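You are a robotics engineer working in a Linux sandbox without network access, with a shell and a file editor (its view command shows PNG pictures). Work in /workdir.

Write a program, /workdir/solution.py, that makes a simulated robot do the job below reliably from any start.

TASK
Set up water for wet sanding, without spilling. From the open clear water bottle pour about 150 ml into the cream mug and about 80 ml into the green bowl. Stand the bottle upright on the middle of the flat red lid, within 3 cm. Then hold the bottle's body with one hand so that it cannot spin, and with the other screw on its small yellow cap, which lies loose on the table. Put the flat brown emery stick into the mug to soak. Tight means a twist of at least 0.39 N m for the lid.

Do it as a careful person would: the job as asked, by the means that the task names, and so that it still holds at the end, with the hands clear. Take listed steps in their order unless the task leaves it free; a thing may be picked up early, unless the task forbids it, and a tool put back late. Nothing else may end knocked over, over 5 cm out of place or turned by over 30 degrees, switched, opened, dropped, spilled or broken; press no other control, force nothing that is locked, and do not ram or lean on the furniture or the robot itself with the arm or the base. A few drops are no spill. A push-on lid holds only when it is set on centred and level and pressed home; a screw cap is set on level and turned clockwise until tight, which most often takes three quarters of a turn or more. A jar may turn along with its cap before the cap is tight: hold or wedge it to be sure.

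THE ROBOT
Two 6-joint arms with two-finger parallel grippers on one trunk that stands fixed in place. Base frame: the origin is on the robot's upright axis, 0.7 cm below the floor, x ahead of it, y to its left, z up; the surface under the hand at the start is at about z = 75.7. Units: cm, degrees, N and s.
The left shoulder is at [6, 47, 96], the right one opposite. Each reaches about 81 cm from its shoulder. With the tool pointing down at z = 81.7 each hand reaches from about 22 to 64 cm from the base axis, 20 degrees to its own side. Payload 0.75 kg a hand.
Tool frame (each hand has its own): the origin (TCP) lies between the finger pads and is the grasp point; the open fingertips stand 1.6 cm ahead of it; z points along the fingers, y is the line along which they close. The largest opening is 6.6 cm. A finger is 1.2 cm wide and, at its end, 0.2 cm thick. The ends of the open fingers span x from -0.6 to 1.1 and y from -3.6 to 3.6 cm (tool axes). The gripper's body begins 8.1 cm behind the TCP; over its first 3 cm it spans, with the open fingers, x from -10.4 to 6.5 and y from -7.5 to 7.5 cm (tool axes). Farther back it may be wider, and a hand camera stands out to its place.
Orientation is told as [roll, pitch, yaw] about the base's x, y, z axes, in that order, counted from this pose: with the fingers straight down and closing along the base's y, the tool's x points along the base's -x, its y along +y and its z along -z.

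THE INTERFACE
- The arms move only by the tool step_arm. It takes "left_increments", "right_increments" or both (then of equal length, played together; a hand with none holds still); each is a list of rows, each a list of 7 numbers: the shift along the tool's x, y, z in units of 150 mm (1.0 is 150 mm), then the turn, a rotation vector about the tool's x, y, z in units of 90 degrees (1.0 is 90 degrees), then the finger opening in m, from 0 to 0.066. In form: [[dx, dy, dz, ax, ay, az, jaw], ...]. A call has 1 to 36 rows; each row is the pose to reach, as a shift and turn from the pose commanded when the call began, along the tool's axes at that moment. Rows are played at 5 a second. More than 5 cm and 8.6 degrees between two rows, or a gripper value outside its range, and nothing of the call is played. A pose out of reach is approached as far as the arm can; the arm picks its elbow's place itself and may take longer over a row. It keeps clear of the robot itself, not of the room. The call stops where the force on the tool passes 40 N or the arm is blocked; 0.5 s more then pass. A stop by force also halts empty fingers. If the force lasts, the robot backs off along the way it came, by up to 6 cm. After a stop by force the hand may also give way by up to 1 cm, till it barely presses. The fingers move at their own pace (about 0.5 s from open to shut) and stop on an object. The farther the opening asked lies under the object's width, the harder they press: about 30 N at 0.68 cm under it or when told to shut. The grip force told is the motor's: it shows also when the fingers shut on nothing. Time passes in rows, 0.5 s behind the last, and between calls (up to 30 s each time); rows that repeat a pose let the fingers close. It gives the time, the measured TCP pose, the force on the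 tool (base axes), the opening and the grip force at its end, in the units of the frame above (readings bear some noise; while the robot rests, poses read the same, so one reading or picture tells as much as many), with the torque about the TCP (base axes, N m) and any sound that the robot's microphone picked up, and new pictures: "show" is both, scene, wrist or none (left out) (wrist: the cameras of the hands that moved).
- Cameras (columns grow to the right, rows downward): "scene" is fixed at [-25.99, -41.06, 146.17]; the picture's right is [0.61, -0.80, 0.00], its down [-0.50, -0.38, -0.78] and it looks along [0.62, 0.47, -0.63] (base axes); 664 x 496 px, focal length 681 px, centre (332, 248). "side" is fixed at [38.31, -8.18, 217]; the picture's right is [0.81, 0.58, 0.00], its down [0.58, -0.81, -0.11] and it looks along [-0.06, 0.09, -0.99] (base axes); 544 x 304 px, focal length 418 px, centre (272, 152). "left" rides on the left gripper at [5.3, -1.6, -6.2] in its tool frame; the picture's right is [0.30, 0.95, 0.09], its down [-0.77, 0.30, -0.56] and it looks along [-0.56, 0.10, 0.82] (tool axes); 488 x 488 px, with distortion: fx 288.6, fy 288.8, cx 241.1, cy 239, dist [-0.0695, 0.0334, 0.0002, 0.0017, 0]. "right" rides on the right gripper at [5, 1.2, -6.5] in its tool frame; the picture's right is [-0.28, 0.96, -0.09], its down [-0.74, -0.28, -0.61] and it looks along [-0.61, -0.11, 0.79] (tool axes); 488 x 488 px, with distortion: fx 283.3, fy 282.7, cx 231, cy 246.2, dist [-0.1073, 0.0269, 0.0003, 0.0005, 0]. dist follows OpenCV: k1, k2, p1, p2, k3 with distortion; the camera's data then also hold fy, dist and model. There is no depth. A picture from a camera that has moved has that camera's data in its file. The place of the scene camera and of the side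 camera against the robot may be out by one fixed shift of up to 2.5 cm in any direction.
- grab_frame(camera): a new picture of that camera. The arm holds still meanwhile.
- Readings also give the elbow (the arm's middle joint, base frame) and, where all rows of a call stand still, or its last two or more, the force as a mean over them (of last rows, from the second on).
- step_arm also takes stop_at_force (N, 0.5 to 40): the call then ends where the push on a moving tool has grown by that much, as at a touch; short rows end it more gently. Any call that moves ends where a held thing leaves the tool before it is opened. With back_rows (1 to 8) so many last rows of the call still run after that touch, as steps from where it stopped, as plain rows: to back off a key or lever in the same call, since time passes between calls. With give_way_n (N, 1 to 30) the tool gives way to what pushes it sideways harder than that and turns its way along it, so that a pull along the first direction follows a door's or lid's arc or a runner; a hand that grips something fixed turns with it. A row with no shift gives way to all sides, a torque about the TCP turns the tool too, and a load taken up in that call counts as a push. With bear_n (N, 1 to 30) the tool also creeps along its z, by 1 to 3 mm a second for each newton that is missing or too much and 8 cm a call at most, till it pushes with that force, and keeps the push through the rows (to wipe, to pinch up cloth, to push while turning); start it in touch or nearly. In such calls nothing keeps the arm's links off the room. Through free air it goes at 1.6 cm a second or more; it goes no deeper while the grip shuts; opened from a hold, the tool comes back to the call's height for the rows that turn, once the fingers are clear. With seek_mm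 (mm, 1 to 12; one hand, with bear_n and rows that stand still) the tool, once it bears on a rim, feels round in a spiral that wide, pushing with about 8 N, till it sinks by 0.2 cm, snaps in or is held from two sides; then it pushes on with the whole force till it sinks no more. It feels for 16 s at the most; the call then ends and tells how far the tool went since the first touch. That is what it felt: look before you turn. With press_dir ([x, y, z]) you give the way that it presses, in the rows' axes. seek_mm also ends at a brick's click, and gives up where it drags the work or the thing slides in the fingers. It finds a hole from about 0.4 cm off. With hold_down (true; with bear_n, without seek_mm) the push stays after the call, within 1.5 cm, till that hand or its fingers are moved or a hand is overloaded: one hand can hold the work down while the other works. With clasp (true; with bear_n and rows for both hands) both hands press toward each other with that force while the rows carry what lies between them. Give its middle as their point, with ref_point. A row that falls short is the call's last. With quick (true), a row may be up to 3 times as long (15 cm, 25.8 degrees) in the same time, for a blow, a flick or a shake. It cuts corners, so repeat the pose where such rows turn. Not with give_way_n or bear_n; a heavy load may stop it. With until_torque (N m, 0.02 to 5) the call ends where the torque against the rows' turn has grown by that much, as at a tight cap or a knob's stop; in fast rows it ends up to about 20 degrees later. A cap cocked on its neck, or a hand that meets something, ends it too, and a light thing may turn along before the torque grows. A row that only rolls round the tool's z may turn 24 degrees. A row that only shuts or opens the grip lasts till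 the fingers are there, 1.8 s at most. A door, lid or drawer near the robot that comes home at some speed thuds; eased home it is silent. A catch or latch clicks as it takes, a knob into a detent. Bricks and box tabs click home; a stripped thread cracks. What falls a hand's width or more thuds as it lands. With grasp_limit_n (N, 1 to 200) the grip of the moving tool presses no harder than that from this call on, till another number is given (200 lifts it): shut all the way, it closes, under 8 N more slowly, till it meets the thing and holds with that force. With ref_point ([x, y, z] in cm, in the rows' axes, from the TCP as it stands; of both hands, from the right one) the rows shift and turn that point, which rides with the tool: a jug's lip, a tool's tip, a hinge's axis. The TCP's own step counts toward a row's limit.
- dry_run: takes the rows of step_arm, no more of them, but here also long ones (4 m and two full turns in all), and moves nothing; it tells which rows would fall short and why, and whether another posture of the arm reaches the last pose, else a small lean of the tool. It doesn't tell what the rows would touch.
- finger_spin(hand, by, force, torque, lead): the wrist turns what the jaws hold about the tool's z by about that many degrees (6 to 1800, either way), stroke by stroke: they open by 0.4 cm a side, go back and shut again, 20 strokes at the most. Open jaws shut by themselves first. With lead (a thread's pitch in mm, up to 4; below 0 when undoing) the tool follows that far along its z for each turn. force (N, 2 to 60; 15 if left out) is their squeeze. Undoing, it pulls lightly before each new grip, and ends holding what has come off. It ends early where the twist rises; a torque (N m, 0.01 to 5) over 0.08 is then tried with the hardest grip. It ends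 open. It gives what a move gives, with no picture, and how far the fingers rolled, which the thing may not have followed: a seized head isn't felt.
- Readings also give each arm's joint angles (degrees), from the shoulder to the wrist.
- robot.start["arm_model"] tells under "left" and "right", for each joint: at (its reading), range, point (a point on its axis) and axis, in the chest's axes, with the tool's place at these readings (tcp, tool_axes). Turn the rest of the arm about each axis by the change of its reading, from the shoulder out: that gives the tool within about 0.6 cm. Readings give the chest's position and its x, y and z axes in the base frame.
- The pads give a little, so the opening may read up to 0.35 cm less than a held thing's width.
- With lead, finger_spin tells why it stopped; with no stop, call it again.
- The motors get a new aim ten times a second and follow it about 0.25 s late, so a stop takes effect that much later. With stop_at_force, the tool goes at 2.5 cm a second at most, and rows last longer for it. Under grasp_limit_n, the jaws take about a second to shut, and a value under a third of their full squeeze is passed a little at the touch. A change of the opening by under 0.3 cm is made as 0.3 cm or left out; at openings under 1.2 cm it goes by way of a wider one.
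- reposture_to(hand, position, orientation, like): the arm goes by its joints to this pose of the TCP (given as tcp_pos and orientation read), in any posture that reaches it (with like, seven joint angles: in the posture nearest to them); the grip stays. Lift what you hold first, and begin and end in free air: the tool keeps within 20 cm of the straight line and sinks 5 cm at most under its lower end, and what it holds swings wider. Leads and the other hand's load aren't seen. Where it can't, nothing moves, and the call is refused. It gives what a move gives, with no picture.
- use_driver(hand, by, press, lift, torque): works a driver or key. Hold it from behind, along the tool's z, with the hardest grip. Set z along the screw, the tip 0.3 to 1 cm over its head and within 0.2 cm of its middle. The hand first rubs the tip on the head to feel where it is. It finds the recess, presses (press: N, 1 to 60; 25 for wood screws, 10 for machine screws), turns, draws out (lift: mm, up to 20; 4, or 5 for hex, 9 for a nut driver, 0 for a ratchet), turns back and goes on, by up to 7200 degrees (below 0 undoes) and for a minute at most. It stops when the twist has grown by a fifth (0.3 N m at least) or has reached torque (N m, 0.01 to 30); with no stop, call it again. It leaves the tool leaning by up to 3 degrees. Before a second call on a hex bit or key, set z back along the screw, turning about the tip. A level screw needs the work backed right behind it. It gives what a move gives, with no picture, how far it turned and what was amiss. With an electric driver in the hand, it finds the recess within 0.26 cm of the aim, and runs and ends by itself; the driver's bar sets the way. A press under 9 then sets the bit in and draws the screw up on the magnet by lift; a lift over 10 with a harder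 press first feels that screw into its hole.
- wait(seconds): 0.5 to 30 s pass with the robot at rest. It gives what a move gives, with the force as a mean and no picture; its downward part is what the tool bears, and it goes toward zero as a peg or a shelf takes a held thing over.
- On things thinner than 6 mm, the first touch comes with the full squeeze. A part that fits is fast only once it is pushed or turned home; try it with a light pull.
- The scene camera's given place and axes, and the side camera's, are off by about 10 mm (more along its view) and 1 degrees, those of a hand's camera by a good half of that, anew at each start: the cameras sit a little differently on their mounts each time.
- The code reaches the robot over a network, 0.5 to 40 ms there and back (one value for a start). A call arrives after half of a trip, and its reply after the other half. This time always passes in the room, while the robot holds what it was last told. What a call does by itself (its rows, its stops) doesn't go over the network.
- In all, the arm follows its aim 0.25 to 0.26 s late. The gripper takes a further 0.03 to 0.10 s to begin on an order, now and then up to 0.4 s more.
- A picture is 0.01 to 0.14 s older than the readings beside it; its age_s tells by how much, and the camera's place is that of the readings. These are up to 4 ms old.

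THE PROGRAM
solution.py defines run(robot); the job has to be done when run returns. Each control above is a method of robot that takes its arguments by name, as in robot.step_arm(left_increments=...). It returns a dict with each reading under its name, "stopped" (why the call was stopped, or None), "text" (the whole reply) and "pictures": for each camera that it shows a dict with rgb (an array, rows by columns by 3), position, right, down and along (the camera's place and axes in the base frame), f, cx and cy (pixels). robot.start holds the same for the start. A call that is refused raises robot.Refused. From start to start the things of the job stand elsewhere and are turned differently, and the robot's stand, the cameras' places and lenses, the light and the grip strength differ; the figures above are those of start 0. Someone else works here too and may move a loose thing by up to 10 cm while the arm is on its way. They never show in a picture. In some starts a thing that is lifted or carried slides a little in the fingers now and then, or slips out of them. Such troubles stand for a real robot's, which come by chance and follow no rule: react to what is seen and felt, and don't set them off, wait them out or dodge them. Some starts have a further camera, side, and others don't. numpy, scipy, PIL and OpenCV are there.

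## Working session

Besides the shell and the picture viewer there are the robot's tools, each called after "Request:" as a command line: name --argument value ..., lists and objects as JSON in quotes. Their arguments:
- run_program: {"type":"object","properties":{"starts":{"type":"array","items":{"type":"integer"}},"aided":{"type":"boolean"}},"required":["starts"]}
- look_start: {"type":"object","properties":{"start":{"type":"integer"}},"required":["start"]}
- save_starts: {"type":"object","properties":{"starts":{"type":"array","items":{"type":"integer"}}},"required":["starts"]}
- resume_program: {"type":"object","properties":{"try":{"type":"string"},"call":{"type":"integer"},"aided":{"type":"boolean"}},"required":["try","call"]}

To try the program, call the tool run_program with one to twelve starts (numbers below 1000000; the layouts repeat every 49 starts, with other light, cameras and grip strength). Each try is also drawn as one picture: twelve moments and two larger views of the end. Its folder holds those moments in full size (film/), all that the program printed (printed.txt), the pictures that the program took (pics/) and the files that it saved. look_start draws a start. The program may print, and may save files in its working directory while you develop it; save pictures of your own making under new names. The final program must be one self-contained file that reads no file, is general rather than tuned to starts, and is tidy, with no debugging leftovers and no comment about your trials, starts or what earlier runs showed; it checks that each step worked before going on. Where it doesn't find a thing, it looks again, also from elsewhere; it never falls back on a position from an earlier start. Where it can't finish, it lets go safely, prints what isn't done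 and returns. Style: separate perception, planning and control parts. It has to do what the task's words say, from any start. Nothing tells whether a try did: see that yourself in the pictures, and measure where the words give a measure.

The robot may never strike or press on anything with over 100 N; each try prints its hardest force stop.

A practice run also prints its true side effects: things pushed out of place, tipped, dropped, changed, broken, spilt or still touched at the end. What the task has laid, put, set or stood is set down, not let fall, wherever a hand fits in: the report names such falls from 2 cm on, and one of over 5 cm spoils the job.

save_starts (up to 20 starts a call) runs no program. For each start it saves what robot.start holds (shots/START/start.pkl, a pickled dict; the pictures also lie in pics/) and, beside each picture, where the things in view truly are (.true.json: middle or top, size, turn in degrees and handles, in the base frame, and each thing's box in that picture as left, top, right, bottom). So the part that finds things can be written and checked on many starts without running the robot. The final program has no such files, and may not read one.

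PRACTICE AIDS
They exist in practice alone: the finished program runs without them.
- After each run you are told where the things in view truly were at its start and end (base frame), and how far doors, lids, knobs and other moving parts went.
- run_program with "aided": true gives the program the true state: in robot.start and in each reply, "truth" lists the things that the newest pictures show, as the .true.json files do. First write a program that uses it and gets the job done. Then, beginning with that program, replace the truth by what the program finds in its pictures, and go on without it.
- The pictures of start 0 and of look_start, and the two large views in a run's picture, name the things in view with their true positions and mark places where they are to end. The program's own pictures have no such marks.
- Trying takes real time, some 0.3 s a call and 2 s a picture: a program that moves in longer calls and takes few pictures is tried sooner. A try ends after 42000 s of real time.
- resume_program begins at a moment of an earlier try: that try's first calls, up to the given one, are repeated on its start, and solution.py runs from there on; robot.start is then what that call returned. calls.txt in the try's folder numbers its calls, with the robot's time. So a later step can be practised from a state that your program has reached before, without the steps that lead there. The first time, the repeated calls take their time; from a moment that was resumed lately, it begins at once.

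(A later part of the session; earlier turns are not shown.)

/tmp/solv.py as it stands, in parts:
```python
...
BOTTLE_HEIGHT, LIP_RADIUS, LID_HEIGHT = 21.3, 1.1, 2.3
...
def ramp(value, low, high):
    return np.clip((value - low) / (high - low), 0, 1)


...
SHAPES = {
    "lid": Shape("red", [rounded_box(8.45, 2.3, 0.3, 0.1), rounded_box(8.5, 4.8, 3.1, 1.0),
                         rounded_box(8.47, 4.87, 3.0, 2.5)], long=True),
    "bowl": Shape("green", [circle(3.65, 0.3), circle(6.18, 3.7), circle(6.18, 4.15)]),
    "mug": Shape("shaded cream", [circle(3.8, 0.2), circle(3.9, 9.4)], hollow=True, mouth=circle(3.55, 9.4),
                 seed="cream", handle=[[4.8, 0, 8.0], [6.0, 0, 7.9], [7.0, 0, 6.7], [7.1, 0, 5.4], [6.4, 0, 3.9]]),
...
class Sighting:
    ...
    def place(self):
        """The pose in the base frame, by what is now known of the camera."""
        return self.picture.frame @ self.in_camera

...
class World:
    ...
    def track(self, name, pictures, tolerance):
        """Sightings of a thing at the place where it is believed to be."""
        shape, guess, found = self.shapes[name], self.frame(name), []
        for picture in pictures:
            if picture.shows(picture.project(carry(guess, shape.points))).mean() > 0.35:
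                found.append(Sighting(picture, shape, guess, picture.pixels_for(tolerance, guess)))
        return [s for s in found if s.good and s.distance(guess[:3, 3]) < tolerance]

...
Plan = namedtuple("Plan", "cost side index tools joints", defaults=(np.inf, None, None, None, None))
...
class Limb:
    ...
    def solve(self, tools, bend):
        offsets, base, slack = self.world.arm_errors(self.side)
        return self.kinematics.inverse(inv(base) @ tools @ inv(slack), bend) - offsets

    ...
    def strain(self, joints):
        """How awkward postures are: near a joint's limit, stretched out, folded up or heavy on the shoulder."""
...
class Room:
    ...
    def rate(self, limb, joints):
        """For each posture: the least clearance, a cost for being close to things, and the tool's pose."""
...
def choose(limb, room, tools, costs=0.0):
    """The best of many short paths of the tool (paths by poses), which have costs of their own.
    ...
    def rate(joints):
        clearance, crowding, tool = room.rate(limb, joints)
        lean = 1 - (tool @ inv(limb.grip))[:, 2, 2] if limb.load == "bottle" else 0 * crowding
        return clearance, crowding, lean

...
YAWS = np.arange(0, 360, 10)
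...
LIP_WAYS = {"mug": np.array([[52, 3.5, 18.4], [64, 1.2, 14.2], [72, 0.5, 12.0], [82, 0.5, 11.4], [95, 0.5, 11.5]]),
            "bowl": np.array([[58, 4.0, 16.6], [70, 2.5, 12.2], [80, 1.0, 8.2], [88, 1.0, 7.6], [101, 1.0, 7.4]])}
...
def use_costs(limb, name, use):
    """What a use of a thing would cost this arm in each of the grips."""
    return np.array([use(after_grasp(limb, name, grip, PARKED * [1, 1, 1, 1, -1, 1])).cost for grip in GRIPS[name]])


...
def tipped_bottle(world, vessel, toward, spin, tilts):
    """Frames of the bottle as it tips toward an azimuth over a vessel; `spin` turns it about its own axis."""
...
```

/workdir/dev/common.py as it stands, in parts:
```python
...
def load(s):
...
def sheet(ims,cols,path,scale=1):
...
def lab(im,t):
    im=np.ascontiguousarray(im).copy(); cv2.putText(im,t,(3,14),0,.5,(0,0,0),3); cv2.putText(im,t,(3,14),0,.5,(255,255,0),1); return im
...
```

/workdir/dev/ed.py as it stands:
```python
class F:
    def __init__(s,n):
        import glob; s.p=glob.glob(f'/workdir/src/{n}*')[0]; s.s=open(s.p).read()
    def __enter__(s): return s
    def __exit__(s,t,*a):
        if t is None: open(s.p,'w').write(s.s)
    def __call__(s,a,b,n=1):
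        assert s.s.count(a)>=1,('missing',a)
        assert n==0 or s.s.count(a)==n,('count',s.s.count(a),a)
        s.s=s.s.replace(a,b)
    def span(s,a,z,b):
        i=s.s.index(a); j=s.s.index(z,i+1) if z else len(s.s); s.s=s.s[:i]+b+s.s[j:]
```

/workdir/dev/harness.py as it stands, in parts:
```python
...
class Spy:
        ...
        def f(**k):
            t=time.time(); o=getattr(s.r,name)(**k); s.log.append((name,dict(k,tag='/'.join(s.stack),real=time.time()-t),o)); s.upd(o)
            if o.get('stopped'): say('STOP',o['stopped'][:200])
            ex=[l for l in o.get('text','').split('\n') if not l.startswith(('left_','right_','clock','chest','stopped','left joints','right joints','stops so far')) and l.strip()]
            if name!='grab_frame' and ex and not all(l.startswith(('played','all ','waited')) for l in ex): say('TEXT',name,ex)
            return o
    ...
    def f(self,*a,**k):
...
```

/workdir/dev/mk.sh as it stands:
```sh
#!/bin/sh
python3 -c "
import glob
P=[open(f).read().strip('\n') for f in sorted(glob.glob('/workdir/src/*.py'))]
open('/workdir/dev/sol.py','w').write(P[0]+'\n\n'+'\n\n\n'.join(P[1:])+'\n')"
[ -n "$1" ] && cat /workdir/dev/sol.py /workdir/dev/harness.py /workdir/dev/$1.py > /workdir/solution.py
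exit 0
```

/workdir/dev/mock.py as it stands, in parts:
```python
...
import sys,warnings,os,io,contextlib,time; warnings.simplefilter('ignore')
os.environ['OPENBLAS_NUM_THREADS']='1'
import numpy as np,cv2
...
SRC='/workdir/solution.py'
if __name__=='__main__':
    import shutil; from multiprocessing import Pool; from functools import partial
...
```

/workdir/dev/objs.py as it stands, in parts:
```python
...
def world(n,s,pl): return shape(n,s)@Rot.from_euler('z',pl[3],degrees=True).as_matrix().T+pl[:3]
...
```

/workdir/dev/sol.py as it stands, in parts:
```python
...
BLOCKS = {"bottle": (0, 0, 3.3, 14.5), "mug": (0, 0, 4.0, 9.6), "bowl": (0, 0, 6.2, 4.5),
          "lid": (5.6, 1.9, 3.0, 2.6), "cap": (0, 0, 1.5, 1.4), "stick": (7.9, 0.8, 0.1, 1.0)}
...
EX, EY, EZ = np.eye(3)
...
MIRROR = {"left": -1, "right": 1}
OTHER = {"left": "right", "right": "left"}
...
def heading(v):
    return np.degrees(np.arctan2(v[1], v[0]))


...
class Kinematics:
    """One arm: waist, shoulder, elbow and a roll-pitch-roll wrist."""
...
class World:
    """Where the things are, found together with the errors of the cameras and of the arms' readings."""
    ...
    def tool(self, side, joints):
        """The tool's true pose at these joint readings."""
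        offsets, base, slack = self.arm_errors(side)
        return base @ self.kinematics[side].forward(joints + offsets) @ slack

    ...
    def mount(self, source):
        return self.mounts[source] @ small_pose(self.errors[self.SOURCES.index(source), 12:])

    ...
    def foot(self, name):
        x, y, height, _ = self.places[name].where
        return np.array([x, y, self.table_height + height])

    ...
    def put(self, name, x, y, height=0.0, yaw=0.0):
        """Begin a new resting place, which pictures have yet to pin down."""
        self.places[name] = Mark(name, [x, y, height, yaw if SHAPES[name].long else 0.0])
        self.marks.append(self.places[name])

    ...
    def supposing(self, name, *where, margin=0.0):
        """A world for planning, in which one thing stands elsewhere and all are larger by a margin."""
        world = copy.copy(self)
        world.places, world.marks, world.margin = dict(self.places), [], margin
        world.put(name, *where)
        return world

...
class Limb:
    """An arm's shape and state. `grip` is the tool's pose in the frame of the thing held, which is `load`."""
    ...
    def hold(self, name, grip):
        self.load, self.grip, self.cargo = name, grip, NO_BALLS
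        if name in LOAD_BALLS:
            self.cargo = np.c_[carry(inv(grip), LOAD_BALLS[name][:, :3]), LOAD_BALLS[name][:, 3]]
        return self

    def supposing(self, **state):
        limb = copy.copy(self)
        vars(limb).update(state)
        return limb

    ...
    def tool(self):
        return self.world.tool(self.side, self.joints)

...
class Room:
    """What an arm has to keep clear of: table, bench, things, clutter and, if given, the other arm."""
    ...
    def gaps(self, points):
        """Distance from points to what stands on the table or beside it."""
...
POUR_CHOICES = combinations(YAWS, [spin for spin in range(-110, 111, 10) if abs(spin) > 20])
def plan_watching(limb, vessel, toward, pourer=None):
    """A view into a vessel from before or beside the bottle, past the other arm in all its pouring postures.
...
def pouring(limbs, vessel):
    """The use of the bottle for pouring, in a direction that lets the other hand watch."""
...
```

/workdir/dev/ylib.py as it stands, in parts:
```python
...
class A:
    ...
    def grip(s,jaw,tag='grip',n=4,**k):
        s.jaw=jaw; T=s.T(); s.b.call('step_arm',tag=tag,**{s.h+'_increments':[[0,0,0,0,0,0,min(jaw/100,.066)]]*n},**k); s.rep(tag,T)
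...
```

```bash
cd /workdir/dev; cat > w1.py <<'EOF'
import sys,warnings,os,time,pickle; warnings.simplefilter('ignore')
os.environ['OPENBLAS_NUM_THREADS']='1'
from common import load
from sol import *
def snap(n,v):
    d=pickle.load(open(f'/tmp/pw/{n}_{v}.pkl','rb')); st,_,_=load(n)
    W=World({s:Kinematics(s,st) for s in MIRROR}); vars(W).update(d['w'])
    for k,w in d['places'].items(): W.put(k,*w)
    L={s:Limb(s,W) for s in MIRROR}
    for s in L: L[s].joints=d['joints'][s]
    a=L[d['side']]; a.opening=5.7; a.hold('bottle',d['grip'])
    return W,L,a,L[OTHER[a.side]]
def gap(limb,vessel,view,pourer):
    if not view.side: return (np.nan,)*4
    W=limb.world; eye=(W.tool(limb.side,view.joints[0])@W.mount(limb.side))[:3,3]; t=W.foot(vessel)+BLOCKS[vessel][3]*EZ
    e=eye-t; return Room(W,['bottle',vessel],pourer).gaps(np.linspace(eye,t+EZ,60)).min(),norm(e),np.degrees(np.arcsin(e[2]/norm(e))),heading(-e)
def show(n,v,shift=(0,0)):
    W,L,a,o=snap(n,v); W.places[v].where[:2]+=shift
    t=time.time(); use=pouring(L.values(),v); t1=time.time(); p=use(a); t2=time.time()
    if not p.side: return f'{n} {v} {W.foot(v)[:2].round()} none'
    tw,sp=(c[p.index] for c in POUR_CHOICES); pr=a.supposing(joints=p.joints)
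    view=plan_watching(o,v,tw,pr); t3=time.time(); free=plan_watching(o.supposing(world=W.supposing('bottle',0,0)),v,tw); g=gap(o,v,view,pr)
    return f"{n} {v} {W.foot(v)[:2].round()} {a.side} pour {p.cost:.1f} tw {tw} sp {sp} view {view.cost:.1f} free {free.cost:.1f} gap {g[0]:.1f} d{g[1]:.0f} el{g[2]:.0f} az{g[3]:.0f} | t {t1-t:.1f} {t2-t1:.2f} {t3-t2:.2f}"
def job(a): return show(*a)
if __name__=='__main__':
    from multiprocessing import Pool
    with Pool(2) as P:
        for r in P.imap(job,eval(sys.argv[1])): print(r,flush=True)
EOF
python3 w1.py '[(n,"mug") for n in range(49)]' | tee /tmp/mug_before.txt
```

```text
0 mug [37. 24.] left pour 2.7 tw 210 sp 80 view 6.2 free 0.5 gap 1.6 d22 el56 az46 | t 2.3 0.01 0.34
1 mug [25. 19.] left pour 2.2 tw 180 sp 80 view 5.8 free 0.1 gap 1.6 d22 el56 az34 | t 2.4 0.01 0.35
2 mug [44. 22.] left pour 2.9 tw 290 sp 80 view 7.1 free 1.5 gap 1.6 d26 el56 az81 | t 2.3 0.01 0.36
3 mug [39. 11.] left pour 2.4 tw 250 sp 80 view 5.7 free 0.1 gap 1.6 d22 el56 az101 | t 2.3 0.01 0.37
4 mug [34. 31.] left pour 4.0 tw 210 sp 80 view 9.0 free 3.3 gap 1.6 d26 el50 az70 | t 2.4 0.01 0.36
5 mug [48. 23.] left pour 3.2 tw 230 sp 80 view 7.4 free 1.7 gap 1.6 d26 el56 az59 | t 2.4 0.02 0.36
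6 mug [35. 21.] left pour 2.3 tw 210 sp 80 view 5.8 free 0.1 gap 1.6 d22 el56 az67 | t 2.4 0.01 0.36
7 mug [41. 21.] left pour 2.6 tw 230 sp 80 view 6.1 free 0.5 gap 1.6 d22 el56 az83 | t 2.4 0.01 0.37
8 mug [31. 24.] left pour 2.5 tw 200 sp 80 view 6.3 free 0.6 gap 1.6 d22 el56 az51 | t 2.4 0.01 0.36
9 mug [36. 25.] left pour 2.9 tw 190 sp 80 view 6.5 free 0.8 gap 1.6 d22 el56 az47 | t 2.4 0.01 0.36
10 mug [53. 50.] left pour 10.9 tw 300 sp 80 view 22.9 free 17.2 gap 1.5 d71 el44 az64 | t 2.3 0.01 0.36
11 mug [31. 23.] left pour 2.2 tw 200 sp 80 view 5.8 free 0.1 gap 1.6 d22 el56 az50 | t 2.4 0.01 0.36
12 mug [ 66. -49.] right pour 12.9 tw 90 sp -80 view 24.9 free 19.2 gap 1.6 d78 el44 az-58 | t 2.3 0.01 0.35
13 mug [46. 22.] left pour 2.9 tw 250 sp 80 view 7.2 free 1.5 gap 1.6 d26 el56 az60 | t 2.4 0.01 0.37
14 mug [32. 22.] left pour 2.6 tw 180 sp 80 view 6.1 free 0.4 gap 1.6 d22 el56 az30 | t 2.4 0.01 0.37
15 mug [32. 16.] left pour 3.3 tw 250 sp 80 view 5.7 free 0.0 gap 1.6 d22 el56 az48 | t 2.4 0.02 0.36
16 mug [48. 20.] left pour 3.0 tw 280 sp 80 view 7.1 free 1.4 gap 1.6 d26 el56 az78 | t 2.4 0.01 0.36
17 mug [41. 30.] left pour 4.3 tw 300 sp 80 view 12.2 free 3.8 gap 1.1 d44 el50 az86 | t 2.5 0.01 0.38
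18 mug [30. 26.] left pour 2.9 tw 200 sp 80 view 6.9 free 1.2 gap 1.6 d22 el56 az52 | t 2.3 0.01 0.37
19 mug [49. 40.] left pour 6.9 tw 280 sp 80 view 16.7 free 9.3 gap 1.6 d57 el46 az84 | t 2.4 0.01 0.35
20 mug [35. 24.] left pour 2.7 tw 210 sp 80 view 6.5 free 0.8 gap 1.6 d22 el56 az48 | t 2.3 0.01 0.35
21 mug [46. 31.] left pour 4.8 tw 220 sp 80 view 10.3 free 4.6 gap 1.6 d37 el50 az63 | t 2.3 0.01 0.35
22 mug [23. 26.] left pour 2.8 tw 180 sp 80 view 6.9 free 1.2 gap 1.6 d22 el56 az37 | t 2.3 0.01 0.37
23 mug [36.  7.] right pour 2.3 tw 150 sp -80 view 5.8 free 0.1 gap 1.6 d22 el56 az-33 | t 2.4 0.01 0.36
24 mug [28. 30.] left pour 5.0 tw 160 sp -70 view 22.1 free 4.8 gap -4.0 d44 el56 az54 | t 2.3 0.02 0.35
25 mug [42. 28.] left pour 4.1 tw 300 sp 80 view 9.3 free 3.7 gap 1.6 d31 el50 az84 | t 2.4 0.01 0.38
26 mug [34. 27.] left pour 3.2 tw 180 sp 80 view 7.3 free 1.7 gap 1.6 d22 el56 az49 | t 2.4 0.01 0.37
27 mug [38. 16.] left pour 2.4 tw 240 sp 80 view 5.7 free 0.1 gap 1.6 d22 el56 az83 | t 2.5 0.01 0.38
28 mug [35. 20.] left pour 2.3 tw 210 sp 80 view 5.9 free 0.2 gap 1.6 d22 el56 az67 | t 2.5 0.01 0.37
29 mug [35. 15.] left pour 2.5 tw 200 sp 80 view 5.8 free 0.1 gap 1.6 d22 el56 az25 | t 2.5 0.02 0.37
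30 mug [40.  9.] right pour 3.0 tw 130 sp -80 view 5.8 free 0.1 gap 1.6 d22 el56 az-88 | t 2.5 0.01 0.38
31 mug [33. 20.] left pour 2.3 tw 210 sp 80 view 5.9 free 0.2 gap 1.6 d22 el56 az48 | t 2.5 0.01 0.34
32 mug [40. 26.] left pour 3.6 tw 200 sp 80 view 8.3 free 2.6 gap 1.6 d26 el50 az45 | t 2.3 0.01 0.34
33 mug [38. 14.] left pour 2.4 tw 240 sp 80 view 5.7 free 0.1 gap 1.6 d22 el56 az82 | t 2.3 0.01 0.36
34 mug [43. 12.] left pour 2.4 tw 260 sp 80 view 5.8 free 0.0 gap 1.6 d22 el56 az78 | t 2.2 0.01 0.34
35 mug [36. 23.] left pour 2.3 tw 220 sp 80 view 5.9 free 0.2 gap 1.6 d22 el56 az67 | t 2.3 0.01 0.36
36 mug [40. 15.] left pour 2.5 tw 210 sp 80 view 5.8 free 0.2 gap 1.6 d22 el56 az61 | t 2.3 0.01 0.38
37 mug [29. 17.] left pour 3.6 tw 230 sp 70 view 5.8 free 0.2 gap 1.6 d22 el56 az90 | t 2.4 0.02 0.38
38 mug [54. 44.] left pour 8.6 tw 270 sp 80 view 18.2 free 12.6 gap 1.6 d64 el44 az62 | t 2.6 0.01 0.38
39 mug [34. 25.] left pour 2.5 tw 210 sp 80 view 6.3 free 0.6 gap 1.6 d22 el56 az49 | t 2.5 0.01 0.41
40 mug [34. 18.] left pour 2.2 tw 220 sp 80 view 5.7 free 0.1 gap 1.6 d22 el56 az47 | t 2.6 0.01 0.37
41 mug [37. 32.] left pour 4.1 tw 220 sp 80 view 9.4 free 3.7 gap 1.6 d31 el50 az68 | t 2.5 0.01 0.37
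42 mug [30. 19.] left pour 2.3 tw 200 sp 80 view 6.0 free 0.3 gap 1.6 d22 el56 az50 | t 2.4 0.01 0.38
43 mug [46. 20.] left pour 5.3 tw 350 sp -70 view 11.0 free 5.3 gap 1.6 d22 el50 az99 | t 2.5 0.02 0.38
44 mug [38. 22.] left pour 2.6 tw 220 sp 80 view 6.2 free 0.5 gap 1.6 d22 el56 az45 | t 2.5 0.01 0.38
45 mug [24. 19.] left pour 3.9 tw 200 sp 80 view 5.7 free 0.1 gap 1.6 d22 el56 az35 | t 2.5 0.02 0.38
46 mug [37. 28.] left pour 3.2 tw 220 sp 80 view 7.6 free 1.9 gap 1.6 d26 el56 az48 | t 2.5 0.01 0.37
47 mug [42. 28.] left pour 3.5 tw 230 sp 80 view 8.2 free 2.6 gap 1.6 d31 el56 az65 | t 2.5 0.01 0.38
48 mug [41. 16.] left pour 2.2 tw 240 sp 80 view 5.8 free 0.1 gap 1.6 d22 el56 az21 | t 2.5 0.01 0.38
```

```bash
cd /workdir/dev; cp -r ../src /tmp/src034; python3 - <<'EOF'
from ed import F
with F('60') as f:
    f('''    costs = 15 * ramp(Room(world, carried + [subject], other).gaps(sight).min(axis=1), 2.5, 0) * bool(subject)
''','''    gaps = Room(world, carried + [subject], other).gaps(sight).min(axis=1)
    costs = np.interp(gaps, (-1.5, 0, 2.5), (40, 15, 0)) * bool(subject)
''')
    f.span('def pouring(','def bottle_stand','''def pouring(limbs, vessel):
    """The use of the bottle for pouring, in a direction that lets the other hand watch.

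    How much the pouring arm hinders the view is reckoned only for the directions that look best.
    """
    toward, spin = POUR_CHOICES
    watchers, free_views = {OTHER[limb.side]: limb.supposing().hold(None, None) for limb in limbs}, {}
    for side, watcher in watchers.items():
        watcher = watcher.supposing(world=watcher.world.supposing("bottle", 0, 0))
        costs = [min(plan_watching(watcher, vessel, azimuth).cost, 80) for azimuth in YAWS[::2]]
        free_views[side] = np.interp(toward, YAWS[::2], costs, period=360)

    def plan_pour(limb):
        tools = tipped_bottle(limb.world, vessel, toward[:, None], spin[:, None], LIP_WAYS[vessel][:, 0]) @ limb.grip
        views, checked = free_views[limb.side].copy(), np.zeros(len(toward), bool)
        while True:
            plan = choose(limb, Room(limb.world, ["bottle"]), tools, views / 2 + 2 * ramp(abs(spin), 80, 30))
            if not plan.side or checked[plan.index]:
                return plan
            view = plan_watching(watchers[limb.side], vessel, toward[plan.index], limb.supposing(joints=plan.joints))
            alike = (toward == toward[plan.index]) & (spin * spin[plan.index] > 0)
            views[alike], checked[alike] = np.maximum(views[alike], view.cost - 7), True

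    return plan_pour


''')
EOF
sh mk.sh; python3 w1.py '[(n,"mug") for n in (24,17,19,10,12,38,43)]+[(24,"mug",(x,y)) for x in (-4,0,4) for y in (-3,0,3,7)]'
```

```text
24 mug [28. 30.] left pour 7.2 tw 160 sp 50 view 10.5 free 4.8 gap 1.6 d26 el56 az54 | t 2.4 1.83 0.34
17 mug [41. 30.] left pour 4.7 tw 290 sp 80 view 9.5 free 3.7 gap 1.6 d31 el50 az86 | t 2.4 0.76 0.35
19 mug [49. 40.] left pour 7.0 tw 270 sp 80 view 15.0 free 9.3 gap 1.6 d57 el50 az64 | t 2.2 0.70 0.32
10 mug [53. 50.] left pour 10.9 tw 300 sp 80 view 22.9 free 17.2 gap 1.5 d71 el44 az64 | t 2.2 0.35 0.33
12 mug [ 66. -49.] right pour 12.9 tw 90 sp -80 view 24.9 free 19.2 gap 1.6 d78 el44 az-58 | t 2.2 0.35 0.33
38 mug [54. 44.] left pour 8.6 tw 270 sp 80 view 18.2 free 12.6 gap 1.6 d64 el44 az62 | t 2.3 0.37 0.35
43 mug [46. 20.] left pour 5.3 tw 350 sp -70 view 11.0 free 5.3 gap 1.6 d22 el50 az99 | t 2.3 0.40 0.36
24 mug [24. 27.] left pour 6.5 tw 160 sp 50 view 9.1 free 3.4 gap 1.6 d22 el56 az37 | t 2.4 1.52 0.37
24 mug [24. 30.] left pour 7.0 tw 160 sp 50 view 10.3 free 4.6 gap 1.5 d22 el56 az57 | t 2.4 1.12 0.35
24 mug [24. 33.] left pour 7.9 tw 160 sp 50 view 11.9 free 6.2 gap 1.5 d31 el56 az58 | t 2.4 1.19 0.38
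24 mug [24. 37.] left pour 8.9 tw 160 sp 60 view 13.7 free 8.0 gap 1.6 d37 el50 az58 | t 2.6 1.16 0.38
24 mug [28. 27.] left pour 6.7 tw 160 sp 50 view 9.5 free 3.8 gap 1.6 d22 el56 az54 | t 2.6 2.00 0.37
24 mug [28. 30.] left pour 7.2 tw 160 sp 50 view 10.5 free 4.8 gap 1.6 d26 el56 az54 | t 2.5 1.86 0.35
24 mug [28. 33.] left pour 8.0 tw 160 sp 50 view 12.1 free 6.4 gap 1.6 d26 el50 az55 | t 2.3 1.79 0.34
24 mug [28. 37.] left pour 9.0 tw 160 sp 60 view 13.8 free 8.1 gap 1.6 d37 el50 az56 | t 2.2 1.46 0.35
24 mug [32. 27.] left pour 5.6 tw 240 sp 70 view 7.0 free 1.3 gap 1.6 d22 el56 az51 | t 2.3 1.46 0.35
24 mug [32. 30.] left pour 6.9 tw 240 sp 60 view 8.4 free 2.7 gap 1.6 d26 el50 az72 | t 2.3 1.83 0.36
24 mug [32. 33.] left pour 7.5 tw 230 sp 70 view 9.4 free 3.7 gap 1.6 d31 el50 az72 | t 2.3 1.51 0.36
24 mug [32. 37.] left pour 8.0 tw 230 sp 80 view 11.0 free 5.3 gap 1.6 d37 el50 az73 | t 2.4 1.47 0.34
```

```bash
cd /workdir/dev; cat > w2.py <<'EOF'
from w1 import *
W,L,a,o=snap(24,'mug')
print({k:m.where.round(1).tolist() for k,m in W.places.items()},W.handles, a.grip.round(2))
for tw in range(160,290,10):
    out=[]
    for sp in (50,60,70,80,90):
        T=tipped_bottle(W,'mug',np.array([[tw]]),np.array([[sp]]),LIP_WAYS['mug'][:,0])@a.grip
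        q=a.solve(T,-1); c,cr,_=Room(W,['bottle']).rate(a,q)
        out.append(f'{sp}: st{a.strain(q).max():4.1f} cl{c.min():4.1f} cr{cr.max():4.1f} w{abs(q[0,:,4]).min():3.0f} c{choose(a,Room(W,["bottle"]),T).cost:4.1f}')
    print(tw,' | '.join(out))
EOF
python3 w2.py; ls ../runs 2>/dev/null | tail -3; ls /workdir
```

```text
{'lid': [27.8, -3.6, -0.0, 94.1], 'bowl': [44.8, -13.6, 0.0, 0.0], 'mug': [27.5, 30.3, 0.0, 0.0], 'cap': [28.8, 7.8, 0.0, 0.0], 'bottle': [41.5, 13.2, -0.0, 0.0], 'stick': [32.6, -22.2, 0.0, 4.1]} {'mug': np.float64(20.000000057421488), 'stick': np.float64(184.09190788512177)} [[-0.4  -0.    0.91 -0.17]
 [ 0.    1.    0.    0.07]
 [-0.91  0.   -0.4   9.88]
 [ 0.    0.    0.    1.  ]]
160 50: st 0.0 cl 0.3 cr 1.3 w 51 c 3.6 | 60: st 0.0 cl 0.3 cr 1.6 w 60 c 4.1 | 70: st 0.0 cl 0.3 cr 2.0 w 67 c 4.8 | 80: st 0.0 cl-0.2 cr 2.4 w 73 c inf | 90: st 0.1 cl-0.8 cr 2.9 w 76 c inf
170 50: st 0.0 cl 0.3 cr 1.8 w 47 c 4.4 | 60: st 0.0 cl 0.3 cr 2.0 w 56 c 4.9 | 70: st 0.0 cl 0.3 cr 2.4 w 63 c 5.6 | 80: st 0.0 cl-0.2 cr 2.8 w 69 c inf | 90: st 0.0 cl-1.0 cr 3.1 w 73 c inf
180 50: st 0.0 cl-0.3 cr 2.3 w 42 c inf | 60: st 0.0 cl-0.3 cr 2.5 w 52 c inf | 70: st 0.0 cl-0.3 cr 2.8 w 60 c inf | 80: st 0.0 cl-0.3 cr 3.3 w 66 c inf | 90: st 0.0 cl-0.4 cr 3.9 w 71 c inf
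190 50: st 0.3 cl-1.0 cr 2.2 w 38 c inf | 60: st 0.4 cl-1.0 cr 2.4 w 49 c inf | 70: st 0.4 cl-1.0 cr 2.6 w 57 c inf | 80: st 0.2 cl-1.0 cr 2.9 w 63 c inf | 90: st 0.3 cl-1.0 cr 3.7 w 70 c inf
200 50: st 0.8 cl-1.2 cr 2.1 w 35 c inf | 60: st 1.0 cl-1.2 cr 2.2 w 46 c inf | 70: st 1.0 cl-1.2 cr 2.3 w 55 c inf | 80: st 0.8 cl-1.2 cr 2.6 w 61 c inf | 90: st 1.5 cl-1.2 cr 3.2 w 71 c inf
210 50: st 1.3 cl-1.0 cr 2.0 w 32 c inf | 60: st 1.5 cl-1.0 cr 2.0 w 44 c inf | 70: st 1.6 cl-1.0 cr 2.1 w 52 c inf | 80: st 1.4 cl-1.0 cr 2.3 w 61 c inf | 90: st 3.2 cl-1.0 cr 3.6 w 73 c inf
220 50: st 1.6 cl-0.3 cr 1.9 w 30 c inf | 60: st 2.2 cl-0.3 cr 1.9 w 42 c inf | 70: st 2.5 cl-0.3 cr 2.0 w 50 c inf | 80: st 2.7 cl-0.3 cr 2.2 w 62 c inf | 90: st inf cl-0.5 cr 4.1 w 78 c inf
230 50: st 2.1 cl 0.3 cr 1.4 w 27 c 5.8 | 60: st 2.9 cl 0.3 cr 1.5 w 39 c 6.7 | 70: st 3.2 cl 0.2 cr 1.9 w 50 c 7.7 | 80: st inf cl-0.5 cr 2.7 w 65 c inf | 90: st inf cl-0.8 cr 4.4 w 85 c inf
240 50: st 2.5 cl 0.3 cr 1.3 w 24 c 6.3 | 60: st 3.2 cl 0.3 cr 2.5 w 36 c 9.0 | 70: st 3.5 cl-0.9 cr 3.7 w 50 c inf | 80: st inf cl-1.7 cr 3.9 w 71 c inf | 90: st inf cl-2.0 cr 5.4 w 94 c inf
250 50: st 2.9 cl 0.3 cr 2.2 w 22 c 9.7 | 60: st 3.5 cl-1.1 cr 4.3 w 31 c inf | 70: st 3.9 cl-1.9 cr 4.5 w 51 c inf | 80: st inf cl-2.8 cr 5.0 w 77 c inf | 90: st inf cl-2.9 cr 6.3 w 97 c inf
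260 50: st 3.3 cl-0.2 cr 3.2 w 13 c inf | 60: st 3.9 cl-2.4 cr 5.2 w 27 c inf | 70: st inf cl-3.5 cr 5.6 w 53 c inf | 80: st inf cl-3.5 cr 6.1 w 76 c inf | 90: st 3.8 cl-2.4 cr 7.2 w 86 c inf
270 50: st 3.7 cl-1.2 cr 3.5 w 11 c inf | 60: st inf cl-3.4 cr 4.9 w 34 c inf | 70: st inf cl-3.3 cr 5.3 w 56 c inf | 80: st 4.0 cl-2.6 cr 5.6 w 69 c inf | 90: st 3.2 cl-2.6 cr 8.0 w 75 c inf
280 50: st 3.9 cl-1.3 cr 4.4 w 33 c inf | 60: st inf cl-2.5 cr 4.6 w 50 c inf | 70: st 3.7 cl-2.8 cr 5.6 w 61 c inf | 80: st 3.1 cl-2.6 cr 6.1 w 68 c inf | 90: st 2.2 cl-2.6 cr 8.6 w 73 c inf
034_start402
034_start404
034_start430
dev
pics
runs
shots
snaps
solution.py
src
start0
tmp
```

```bash
cd /workdir/dev; cat tl.py; cat tl2.py; cat v4.py; cat common.py | head -40; ls ../runs/034_start367/ ; ls ../runs/034_start367/pics | tr '\n' ' ' | cut -c1-2500
```

```text
# timeline of a plain run: calls with their pictures
import sys,glob,os
d=f'/workdir/runs/{sys.argv[1]}'; L=[l.split() for l in open(d+'/calls.txt')]
P=[os.path.basename(p)[:-4] for p in sorted(glob.glob(d+'/pics/*.png')) if not os.path.basename(p).startswith('000')]
k=0; out=[]
for l in L:
    if l[3]=='grab_frame':
        n,c=P[k].split('_'); k+=1; t=n+dict(left='L',right='R',scene='S',side='D')[c]
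    else: t=f"[{l[0]}:{float(l[1]):.0f}{'' if l[3]=='step_arm' else l[3]}{' '.join(l[4:])}]"
    if int(sys.argv[2])<=int(l[0])<=int(sys.argv[3]): out.append(t)
print(' '.join(out))
import subprocess,sys,re
t=subprocess.run(['python3','tl.py',sys.argv[1],'25','999'],capture_output=True,text=True).stdout
t=re.sub(r'((?:\[\d+:\d+\] \d+[LR] ){8,})',lambda m:f"<pour x{m.group(1).count('[')}> ",t)
t=re.sub(r'(\d+[SD] )+','s ',t)
t=re.sub(r'((?:\[\d+:\d+\] ){3,})',lambda m:(lambda a:f"[{a[0][1:-1]}..{a[-1][1:-1]}] ")(m.group(1).split()),t)
print(t)
from v3 import *
MID={ # mug, bowl middles (true)
'032_start319':([42.8,29.6,80.1],[42.7,-12.0,77.6]),'032_start320':([35.5,28.7,78.8],[45.3,-13.9,76.3]),'032_start321':([36.7,16.7,79.2],[56.7,-0.3,76.7]),
'032_start322':([34.6,18.3,80.1],[47.6,-19.8,77.6]),'032_start323':([35.1,17.1,80.0],[44.5,-11.6,77.5]),'032_start324':([42.0,8.9,80.4],[46.3,-15.2,77.9]),
'032_start325':([31.6,20.1,79.7],[47.9,-15.0,77.2]),'032_start326':([40.1,28.4,79.8],[44.5,-11.2,77.3]),'032_start327':([39.4,12.4,78.8],[46.7,-12.5,76.3]),
'032_start328':([41.9,12.1,80.3],[48.8,-13.6,77.8]),'032_start329':([35.0,21.3,79.4],[46.7,-15.1,76.9]),'032_start330':([39.8,17.2,79.7],[47.2,-10.6,77.2]),
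'033_start306':([64.5,-48.1,80.7],[57.7,-74.8,78.2]),'033_start331':([31.0,17.1,79.7],[43.8,-17.6,77.2]),'033_start332':([53.3,42.9,80.6],[57.7,13.0,78.1]),
'033_start333':([35.4,24.0,79.8],[51.4,-10.2,77.3]),'033_start334':([35.6,16.8,80.2],[45.0,-23.0,77.7]),'033_start335':([39.3,31.4,80.1],[45.8,-10.0,77.6]),
'033_start336':([28.5,18.2,78.8],[50.6,-13.5,76.3]),'033_start337':([45.9,21.8,79.6],[48.5,-19.7,77.1]),'033_start338':([38.8,20.6,80.0],[47.1,-15.8,77.5]),
'033_start339':([25.9,19.5,78.9],[49.4,-14.5,76.4]),'033_start341':([41.1,26.5,79.2],[45.5,-8.4,76.7]),'033_start342':([43.5,15.9,80.1],[46.3,-17.5,77.6])}
def edges(G,p):
    blur=1.5/np.median(S.norm(np.diff(G.pixels,axis=0),axis=-1))
    rises=S.ndimage.gaussian_filter1d(G.colours(p)-G.before,blur,axis=0,order=1)*3.5*blur
    seen=G.seen&p.shows(G.pixels)
    return np.ma.median(np.ma.masked_array(rises,~seen),axis=1).filled(0)*S.ramp(seen.sum(1),6,14)
def small(P,foot,v):
    """keep only a window round the vessel"""
    u=P[0].project(foot+[0,0,4]); r=int(P[0].scale(foot)*10)+12
    x0,y0=np.maximum(u.astype(int)-r,0); x1,y1=np.minimum(u.astype(int)+r,488)
    for p in P:
        p.rgb=p.rgb[y0:y1,x0:x1].copy(); p.hidden=np.zeros(p.rgb.shape[:2],np.uint8); p.size=np.array(p.rgb.shape[1::-1]); p.centre=p.centre-[x0,y0]; p.tints={}; p.state=None
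    for p in P[1:]: p.hidden=P[0].hidden
    return P,foot
def each(v=None):
    for f in sorted(glob.glob('/tmp/pours/*.pkl')):
        key=tuple(os.path.basename(f)[:-4].split('-'))
        if v in(None,key[1]): yield key,*pickle.load(open(f,'rb'))
if __name__=='__main__':
    import w1
    os.makedirs('/tmp/pours',exist_ok=True); run=sys.argv[1]
    if run in MID:
        gs=groups(run)
        for k,g in enumerate(gs):
            v='bowl' if k==len(gs)-1 else 'mug'
            pickle.dump(small(*pour(run,g,v,MID[run][v=='bowl']),v),open(f'/tmp/pours/{run[1:3]}_{run[-3:]}-{v}-{k}.pkl','wb'))
    else:
        r=f"{int(run[:3])}_{run.split('start')[1]}"
        for v,(P,foot,note) in w1.pours(r).items(): pickle.dump(small(P,foot,v),open(f'/tmp/pours/{r}-{v}-0.pkl','wb'))
import pickle, json, glob, numpy as np, cv2
def load(s):
    st=pickle.load(open(f'/workdir/shots/{s}/start.pkl','rb'))
    tr={}
    other={}
    for f in glob.glob(f'/workdir/shots/{s}/pics/*.true.json'):
        for t in json.load(open(f))['things']:
            n=t['name']
            if n=='lid': n='cap' if t['size'][0]<6 else 'lid'
            n={'water bottle':'bottle','emery stick':'stick'}.get(n,n)
            if n=='bowl' and n in tr and tr[n]['centre'][0]<t['centre'][0]-3: continue
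            if n in('cap','lid','bottle','stick','mug','bowl'): tr[n]=t
            else: other[(n,tuple(t['centre']))]=t
    return st,tr,list(other.values())
def sheet(ims,cols,path,scale=1):
    h=max(i.shape[0] for i in ims); w=max(i.shape[1] for i in ims)
    rows=(len(ims)+cols-1)//cols
    S=np.zeros((rows*h,cols*w,3),np.uint8)
    for k,i in enumerate(ims):
        if i.ndim==2: i=np.dstack([i]*3)
        S[k//cols*h:k//cols*h+i.shape[0],k%cols*w:k%cols*w+i.shape[1]]=i
    if scale!=1: S=cv2.resize(S,None,fx=scale,fy=scale,interpolation=cv2.INTER_AREA if scale<1 else cv2.INTER_CUBIC)
    cv2.imwrite(path,S[:,:,::-1])
def runlog(n):
    d=sorted(glob.glob(f'/workdir/runs/{int(n):03d}_*'))[0]
    return pickle.load(open(d+'/log.pkl','rb'))
def pics(L,cams=None,tags=None):
    out=[]
    for i,(n,k,o) in enumerate(L):
        for c,p in (o.get('pictures') or {}).items():
            if (cams is None or c in cams) and (tags is None or k.get('tag') in tags or i in tags): out.append((i,k.get('tag'),c,p))
    return out
def lab(im,t):
    im=np.ascontiguousarray(im).copy(); cv2.putText(im,t,(3,14),0,.5,(0,0,0),3); cv2.putText(im,t,(3,14),0,.5,(255,255,0),1); return im
def truth(o):
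    T={}
    for t in o.get('truth') or []:
        n=t['name']
        if n=='lid': n='cap' if t['size'][0]<6 else 'lid'
        T[{'water bottle':'bottle','emery stick':'stick'}.get(n,n)]=t
calls.txt
film
film.png
pics
printed.txt
solution.py
000_left.json 000_left.png 000_right.json 000_right.png 000_scene.json 000_scene.png 000_side.json 000_side.png 004_left.json 004_left.png 007_left.json 007_left.png 011_left.json 011_left.png 014_left.json 014_left.png 017_left.json 017_left.png 021_right.json 021_right.png 024_right.json 024_right.png 029_right.json 029_right.png 032_right.json 032_right.png 035_right.json 035_right.png 037_scene.json 037_scene.png 038_side.json 038_side.png 042_left.json 042_left.png 043_scene.json 043_scene.png 044_side.json 044_side.png 046_left.json 046_left.png 054_left.json 054_left.png 055_scene.json 055_scene.png 056_side.json 056_side.png 060_right.json 060_right.png 061_scene.json 061_scene.png 062_side.json 062_side.png 067_left.json 067_left.png 068_scene.json 068_scene.png 069_side.json 069_side.png 071_right.json 071_right.png 072_scene.json 072_scene.png 073_side.json 073_side.png 076_right.json 076_right.png 077_right.json 077_right.png 078_right.json 078_right.png 079_right.json 079_right.png 080_right.json 080_right.png 084_right.json 084_right.png 089_left.json 089_left.png 090_scene.json 090_scene.png 091_side.json 091_side.png 093_right.json 093_right.png 094_scene.json 094_scene.png 095_side.json 095_side.png 098_right.json 098_right.png 099_right.json 099_right.png 100_right.json 100_right.png 101_right.json 101_right.png 102_right.json 102_right.png 105_right.json 105_right.png 109_left.json 109_left.png 110_scene.json 110_scene.png 111_side.json 111_side.png 114_right.json 114_right.png 115_scene.json 115_scene.png 116_side.json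 116_side.png 119_right.json 119_right.png 120_right.json 120_right.png 121_right.json 121_right.png 122_right.json 122_right.png 123_right.json 123_right.png 127_right.json 127_right.png 130_right.json 130_right.png 131_right.json 131_right.png 132_right.json 132_right.png 135_right.json 135_right.png 140_left.json 140_left.png 141_scene.json 141_scene.png 142_side.json 142_side.png 145_right.json 145_right.png 146_scene.json 146_scene.png 147_side.json 147_side.png 150_right.json 150_right.png 151_right.json 151_right.png 152_right.json 152_right.png 153_right.json 153_right.png 154_right.json 154_right.png 157_right.json 157_right.png 159_right.json 159_right.png 161_right.json 161_right.png 164_right.json 164_right.png 166_right.json 166_right.png 168_right.json 168_right.png 170_right.json 170_right.png 172_right.json 172_right.png 174_right.json 174_right.png 176_right.json 176_right.png 178_right.json 178_right.png 
```

```bash
cd /workdir/dev; python3 tl2.py 034_start367; python3 - <<'EOF'
from common import *
d='/workdir/runs/034_start367/pics/'
ims=[lab(cv2.imread(d+n+'.png')[:,:,::-1],n) for n in ('054_left','067_left','089_left','109_left','140_left')]
sheet(ims,5,'/tmp/a.png',0.65)
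EOF
```

```text
[25:82] s [28:94] [29:98] 042L s [33:101] 046L [35:103..39:116] 054L s [43:122] [44:126] 060R s [48:132..50:140] 067L s [54:147] 071R s [58:151] [59:152] 076R 077R 078R 079R 080R [65:154] [66:155] 084R [68:158..70:168] 089L s [74:175] 093R s [78:179] [79:180] 098R 099R 100R 101R 102R [85:182] [86:183] 105R [88:186] [89:194] 109L s [93:200] [94:204] 114R s [98:210] [99:212] 119R 120R 121R 122R 123R [105:214] [106:215] 127R [108:218] [109:220wait] 130R 131R 132R [113:222] [114:223] 135R [116:226..118:236] 140L s [122:242] [123:246] 145R s [127:251] [128:252] 150R 151R 152R 153R 154R [134:255] <pour x18> [171:275] [172:278wait] 196R 197R 198R [176:280] <pour x15> [207:297] [208:300wait] 233R 234R 235R [212:302] [213:303] 238R [215:304] 241R [217:305] 243R [219:306] 245R [221:307] 247R [223:309] [224:312wait] 250R 251R 252R [228:314] [229:315] 255R [231:316] 257R [233:317] 259R [235:318] 261R [237:319] 263R [239:321] [240:324wait] 267R 268R 269R [244:333] [245:335] 272L s [249:342] 276R s [253:350..258:367] 286L s [262:375] 290L s [266:381] 294R s [270:386] 298L s [274:388] [275:392] 303R s [279:396] 307R s [283:399] [284:402]
```

View /tmp/a.png

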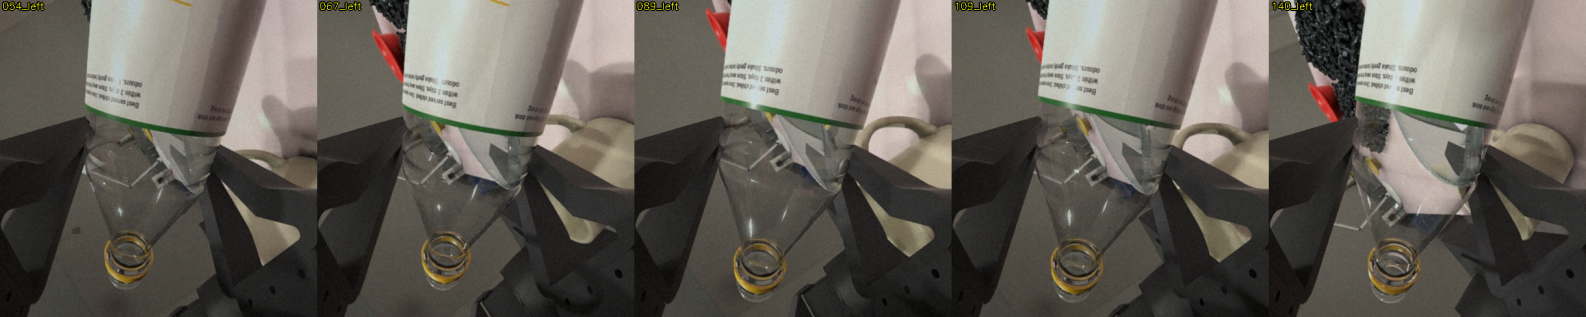

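```bash
cd /workdir/dev; python3 - <<'EOF'
from common import *
d='/workdir/runs/034_start367/pics/'
ims=[lab(cv2.imread(d+n+'.png')[:,:,::-1],n) for n in ('196_right','233_right','250_right','267_right','272_left','276_right','286_left','290_left')]
sheet(ims,4,'/tmp/a.png',0.8)
EOF
```

```text
(no output)
```

View /tmp/a.png

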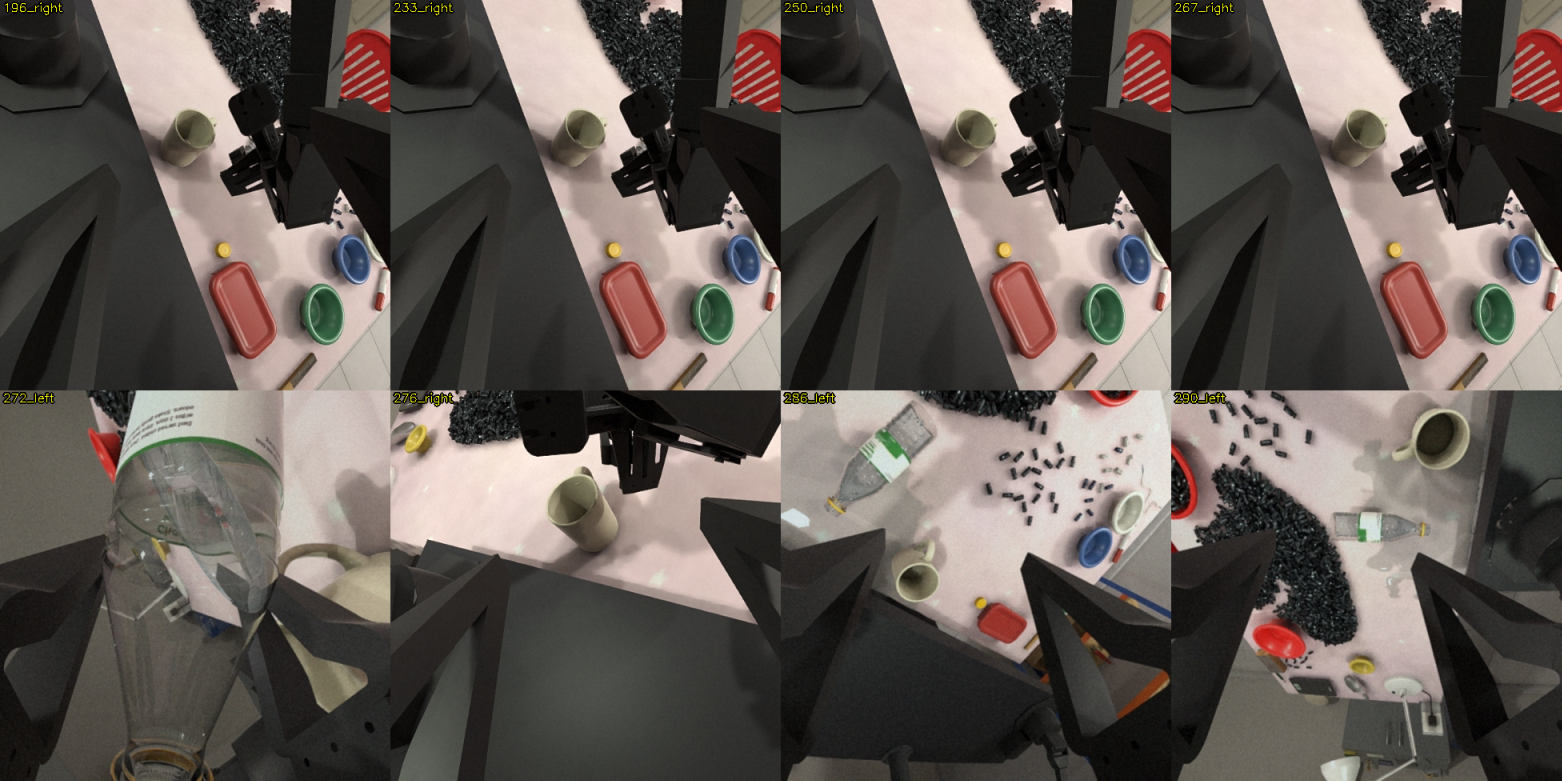

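```bash
cd /workdir/dev; python3 - <<'EOF'
from ed import F
with F('80') as f:
    f('''                direct, plan = use(holder), Plan()
                if not direct.side or (tries < 3 and direct.cost > min(use_costs(holder.other, name, use)) + 5):
''','''                direct, plan = use(holder), Plan()
                if name == "bottle" and holder.grip[2, 3] > HIGHEST_SAFE_GRIP:
                    direct = direct._replace(cost=direct.cost + 100)
                if direct.cost > 100 or (tries < 3 and direct.cost > min(use_costs(holder.other, name, use)) + 5):
''')
    f('''SQUEEZES = {"bottle": 22, "cap": 24, "stick": 20}
''','''SQUEEZES = {"bottle": 22, "cap": 24, "stick": 20}
# A bottle that has slid down until the fingers are near its shoulder is gripped anew.
HIGHEST_SAFE_GRIP = 12.2
''')
with F('30') as f:
    f('''        A long thing that was moved lengthwise still half fits its old place.
        """
        found = self.track(name, pictures, tolerance) if name in self.places else []
''','''        A long thing that was moved lengthwise still half fits its old place.
        """
        found = self.track(name, pictures, tolerance + 3 * self.places[name].aloft) if name in self.places else []
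''')
    f('''        self.expected = self.where.copy()
''','''        self.expected, self.aloft = self.where.copy(), self.where[2] > LID_HEIGHT + 1
        self.likely_errors = [5, 5, 2 if self.aloft else 0.13 if where[2] > 0 else 0.03, 30 if SHAPES[name].long else 0.01]
''')
    f('''        likely = [[5, 5, 0.13 if m.expected[2] > 0 else 0.03, 30 if SHAPES[m.name].long else 0.01] for m in marks]
''','')
    f('''(where, owner, expected, likely),''','''(where, owner, expected, [mark.likely_errors for mark in marks]),''')
EOF
sh mk.sh; python3 tl2.py 034_start404; cat v3.py | head -60
```

```text
s [26:71] [27:76] 036R s [31:79] 040R [33:81..44:111] 058R s [48:114] 062R [50:115..54:127] 070R s [62:133] 078L s [66:137] [67:139] 083L 084L 085L 086L 087L [73:141] <pour x37> [148:178] [149:181wait] 170L 171L 172L [153:187] [154:192] 176R s [170:198] [171:200] 193L 194L 195L 196L 197L [177:202] <pour x53> [284:255] [285:257wait] 312L 313L 314L [289:262] [290:267] 317R s [298:274] 325L s [302:280..308:295] 336R s [312:296] [313:298] 341R s [317:301] 345R [319:303..323:315] 352R s [327:321] [328:324] 357L 358R [331:325] [332:328] 361L 362R [335:330] [336:333] 366L 367R [339:334..341:338] 371L 372R [344:344..346:348] 376R s [350:351] 380R [352:352..359:378] 390L s [363:380] [364:384] 395L s [368:387] 399L s [372:390] 403L [374:391..382:409] 414L s [386:411] 418L [388:412..396:430] 428L s [400:432] 432L [402:434..411:454] 444L s [415:456] 448L [417:458..434:500] [435:504]

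# rebuild the pours of a run from its pictures alone
from v2 import *
import re
def names(run): return sorted(os.path.basename(p)[:-4] for p in glob.glob(f'/workdir/runs/{run}/pics/*.png'))
def groups(run):
    G=[]; last=None
    for n in names(run):
        src=n.split('_')[1]
        if src not in('left','right'): last=None; continue
        pos=np.array(json.load(open(f'/workdir/runs/{run}/pics/{n}.json'))['position'])
        if last is not None and last[0]==src and np.linalg.norm(last[1]-pos)<0.3: G[-1].append(n)
        else: G.append([n])
        last=(src,pos)
    return [g for g in G if len(g)>8]
def cloth(run,src):
    own=[n for n in names(run) if n.endswith(src)][:6]
    return np.median([S.unit(picture(run,n).cloth) for n in own],axis=0)
def pour(run,g,v,mid):
    c=cloth(run,g[0].split('_')[1]); P=[picture(run,n,cloth=c) for n in g]
    s=fit(P[0],v,mid); 
    # put the camera where the fit says, keeping the vessel upright at its true place
    F=P[0].frame.copy(); ray=s.frame[:3,3]-F[:3,3]; true=np.array(mid)-F[:3,3]
    F[:3,:3]=S.turn_onto(ray,true)@F[:3,:3]; F[:3,3]=np.array(mid)-S.unit(true)*np.linalg.norm(ray)
    for p in P: p.frame=F
    return P,np.array(mid)-S.SHAPES[v].lift*S.EZ
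if __name__=='__main__':
    run=sys.argv[1]; mid=eval(sys.argv[2]); ims=[]
    for g in groups(run)[:-1]:
        P,foot=pour(run,g,'mug',mid); G=S.Gauge('mug',foot,P[0],0); rows=[]
        print(g[0],len(g),'scale',P[0].scale(foot),'lowest seen',S.volume_below('mug',G.heights[G.seen.sum(1)>10][0]))
        for n,p in zip(g[1:],P[1:]):
            blur=1.5/np.median(S.norm(np.diff(G.pixels,axis=0),axis=-1))
            rises=S.ndimage.gaussian_filter1d(G.colours(p)-G.before,blur,axis=0,order=1)*3.5*blur
            e=np.ma.median(np.ma.masked_array(rises,~G.seen),axis=1).filled(0)*S.ramp(G.seen.sum(1),6,14)
            print(f'{n[:3]}:{S.volume_below("mug",G.heights[e.argmax()]):.0f}/{e.max()*1000:.0f}',end=' '); rows.append(e)
        print(); ims.append(np.array(rows).T[::-1])
    im=np.hstack(ims); cv2.imwrite('/tmp/a.png',cv2.resize(np.clip(128+im*2000,0,255).astype(np.uint8),None,fx=6,fy=2,interpolation=cv2.INTER_NEAREST))
```

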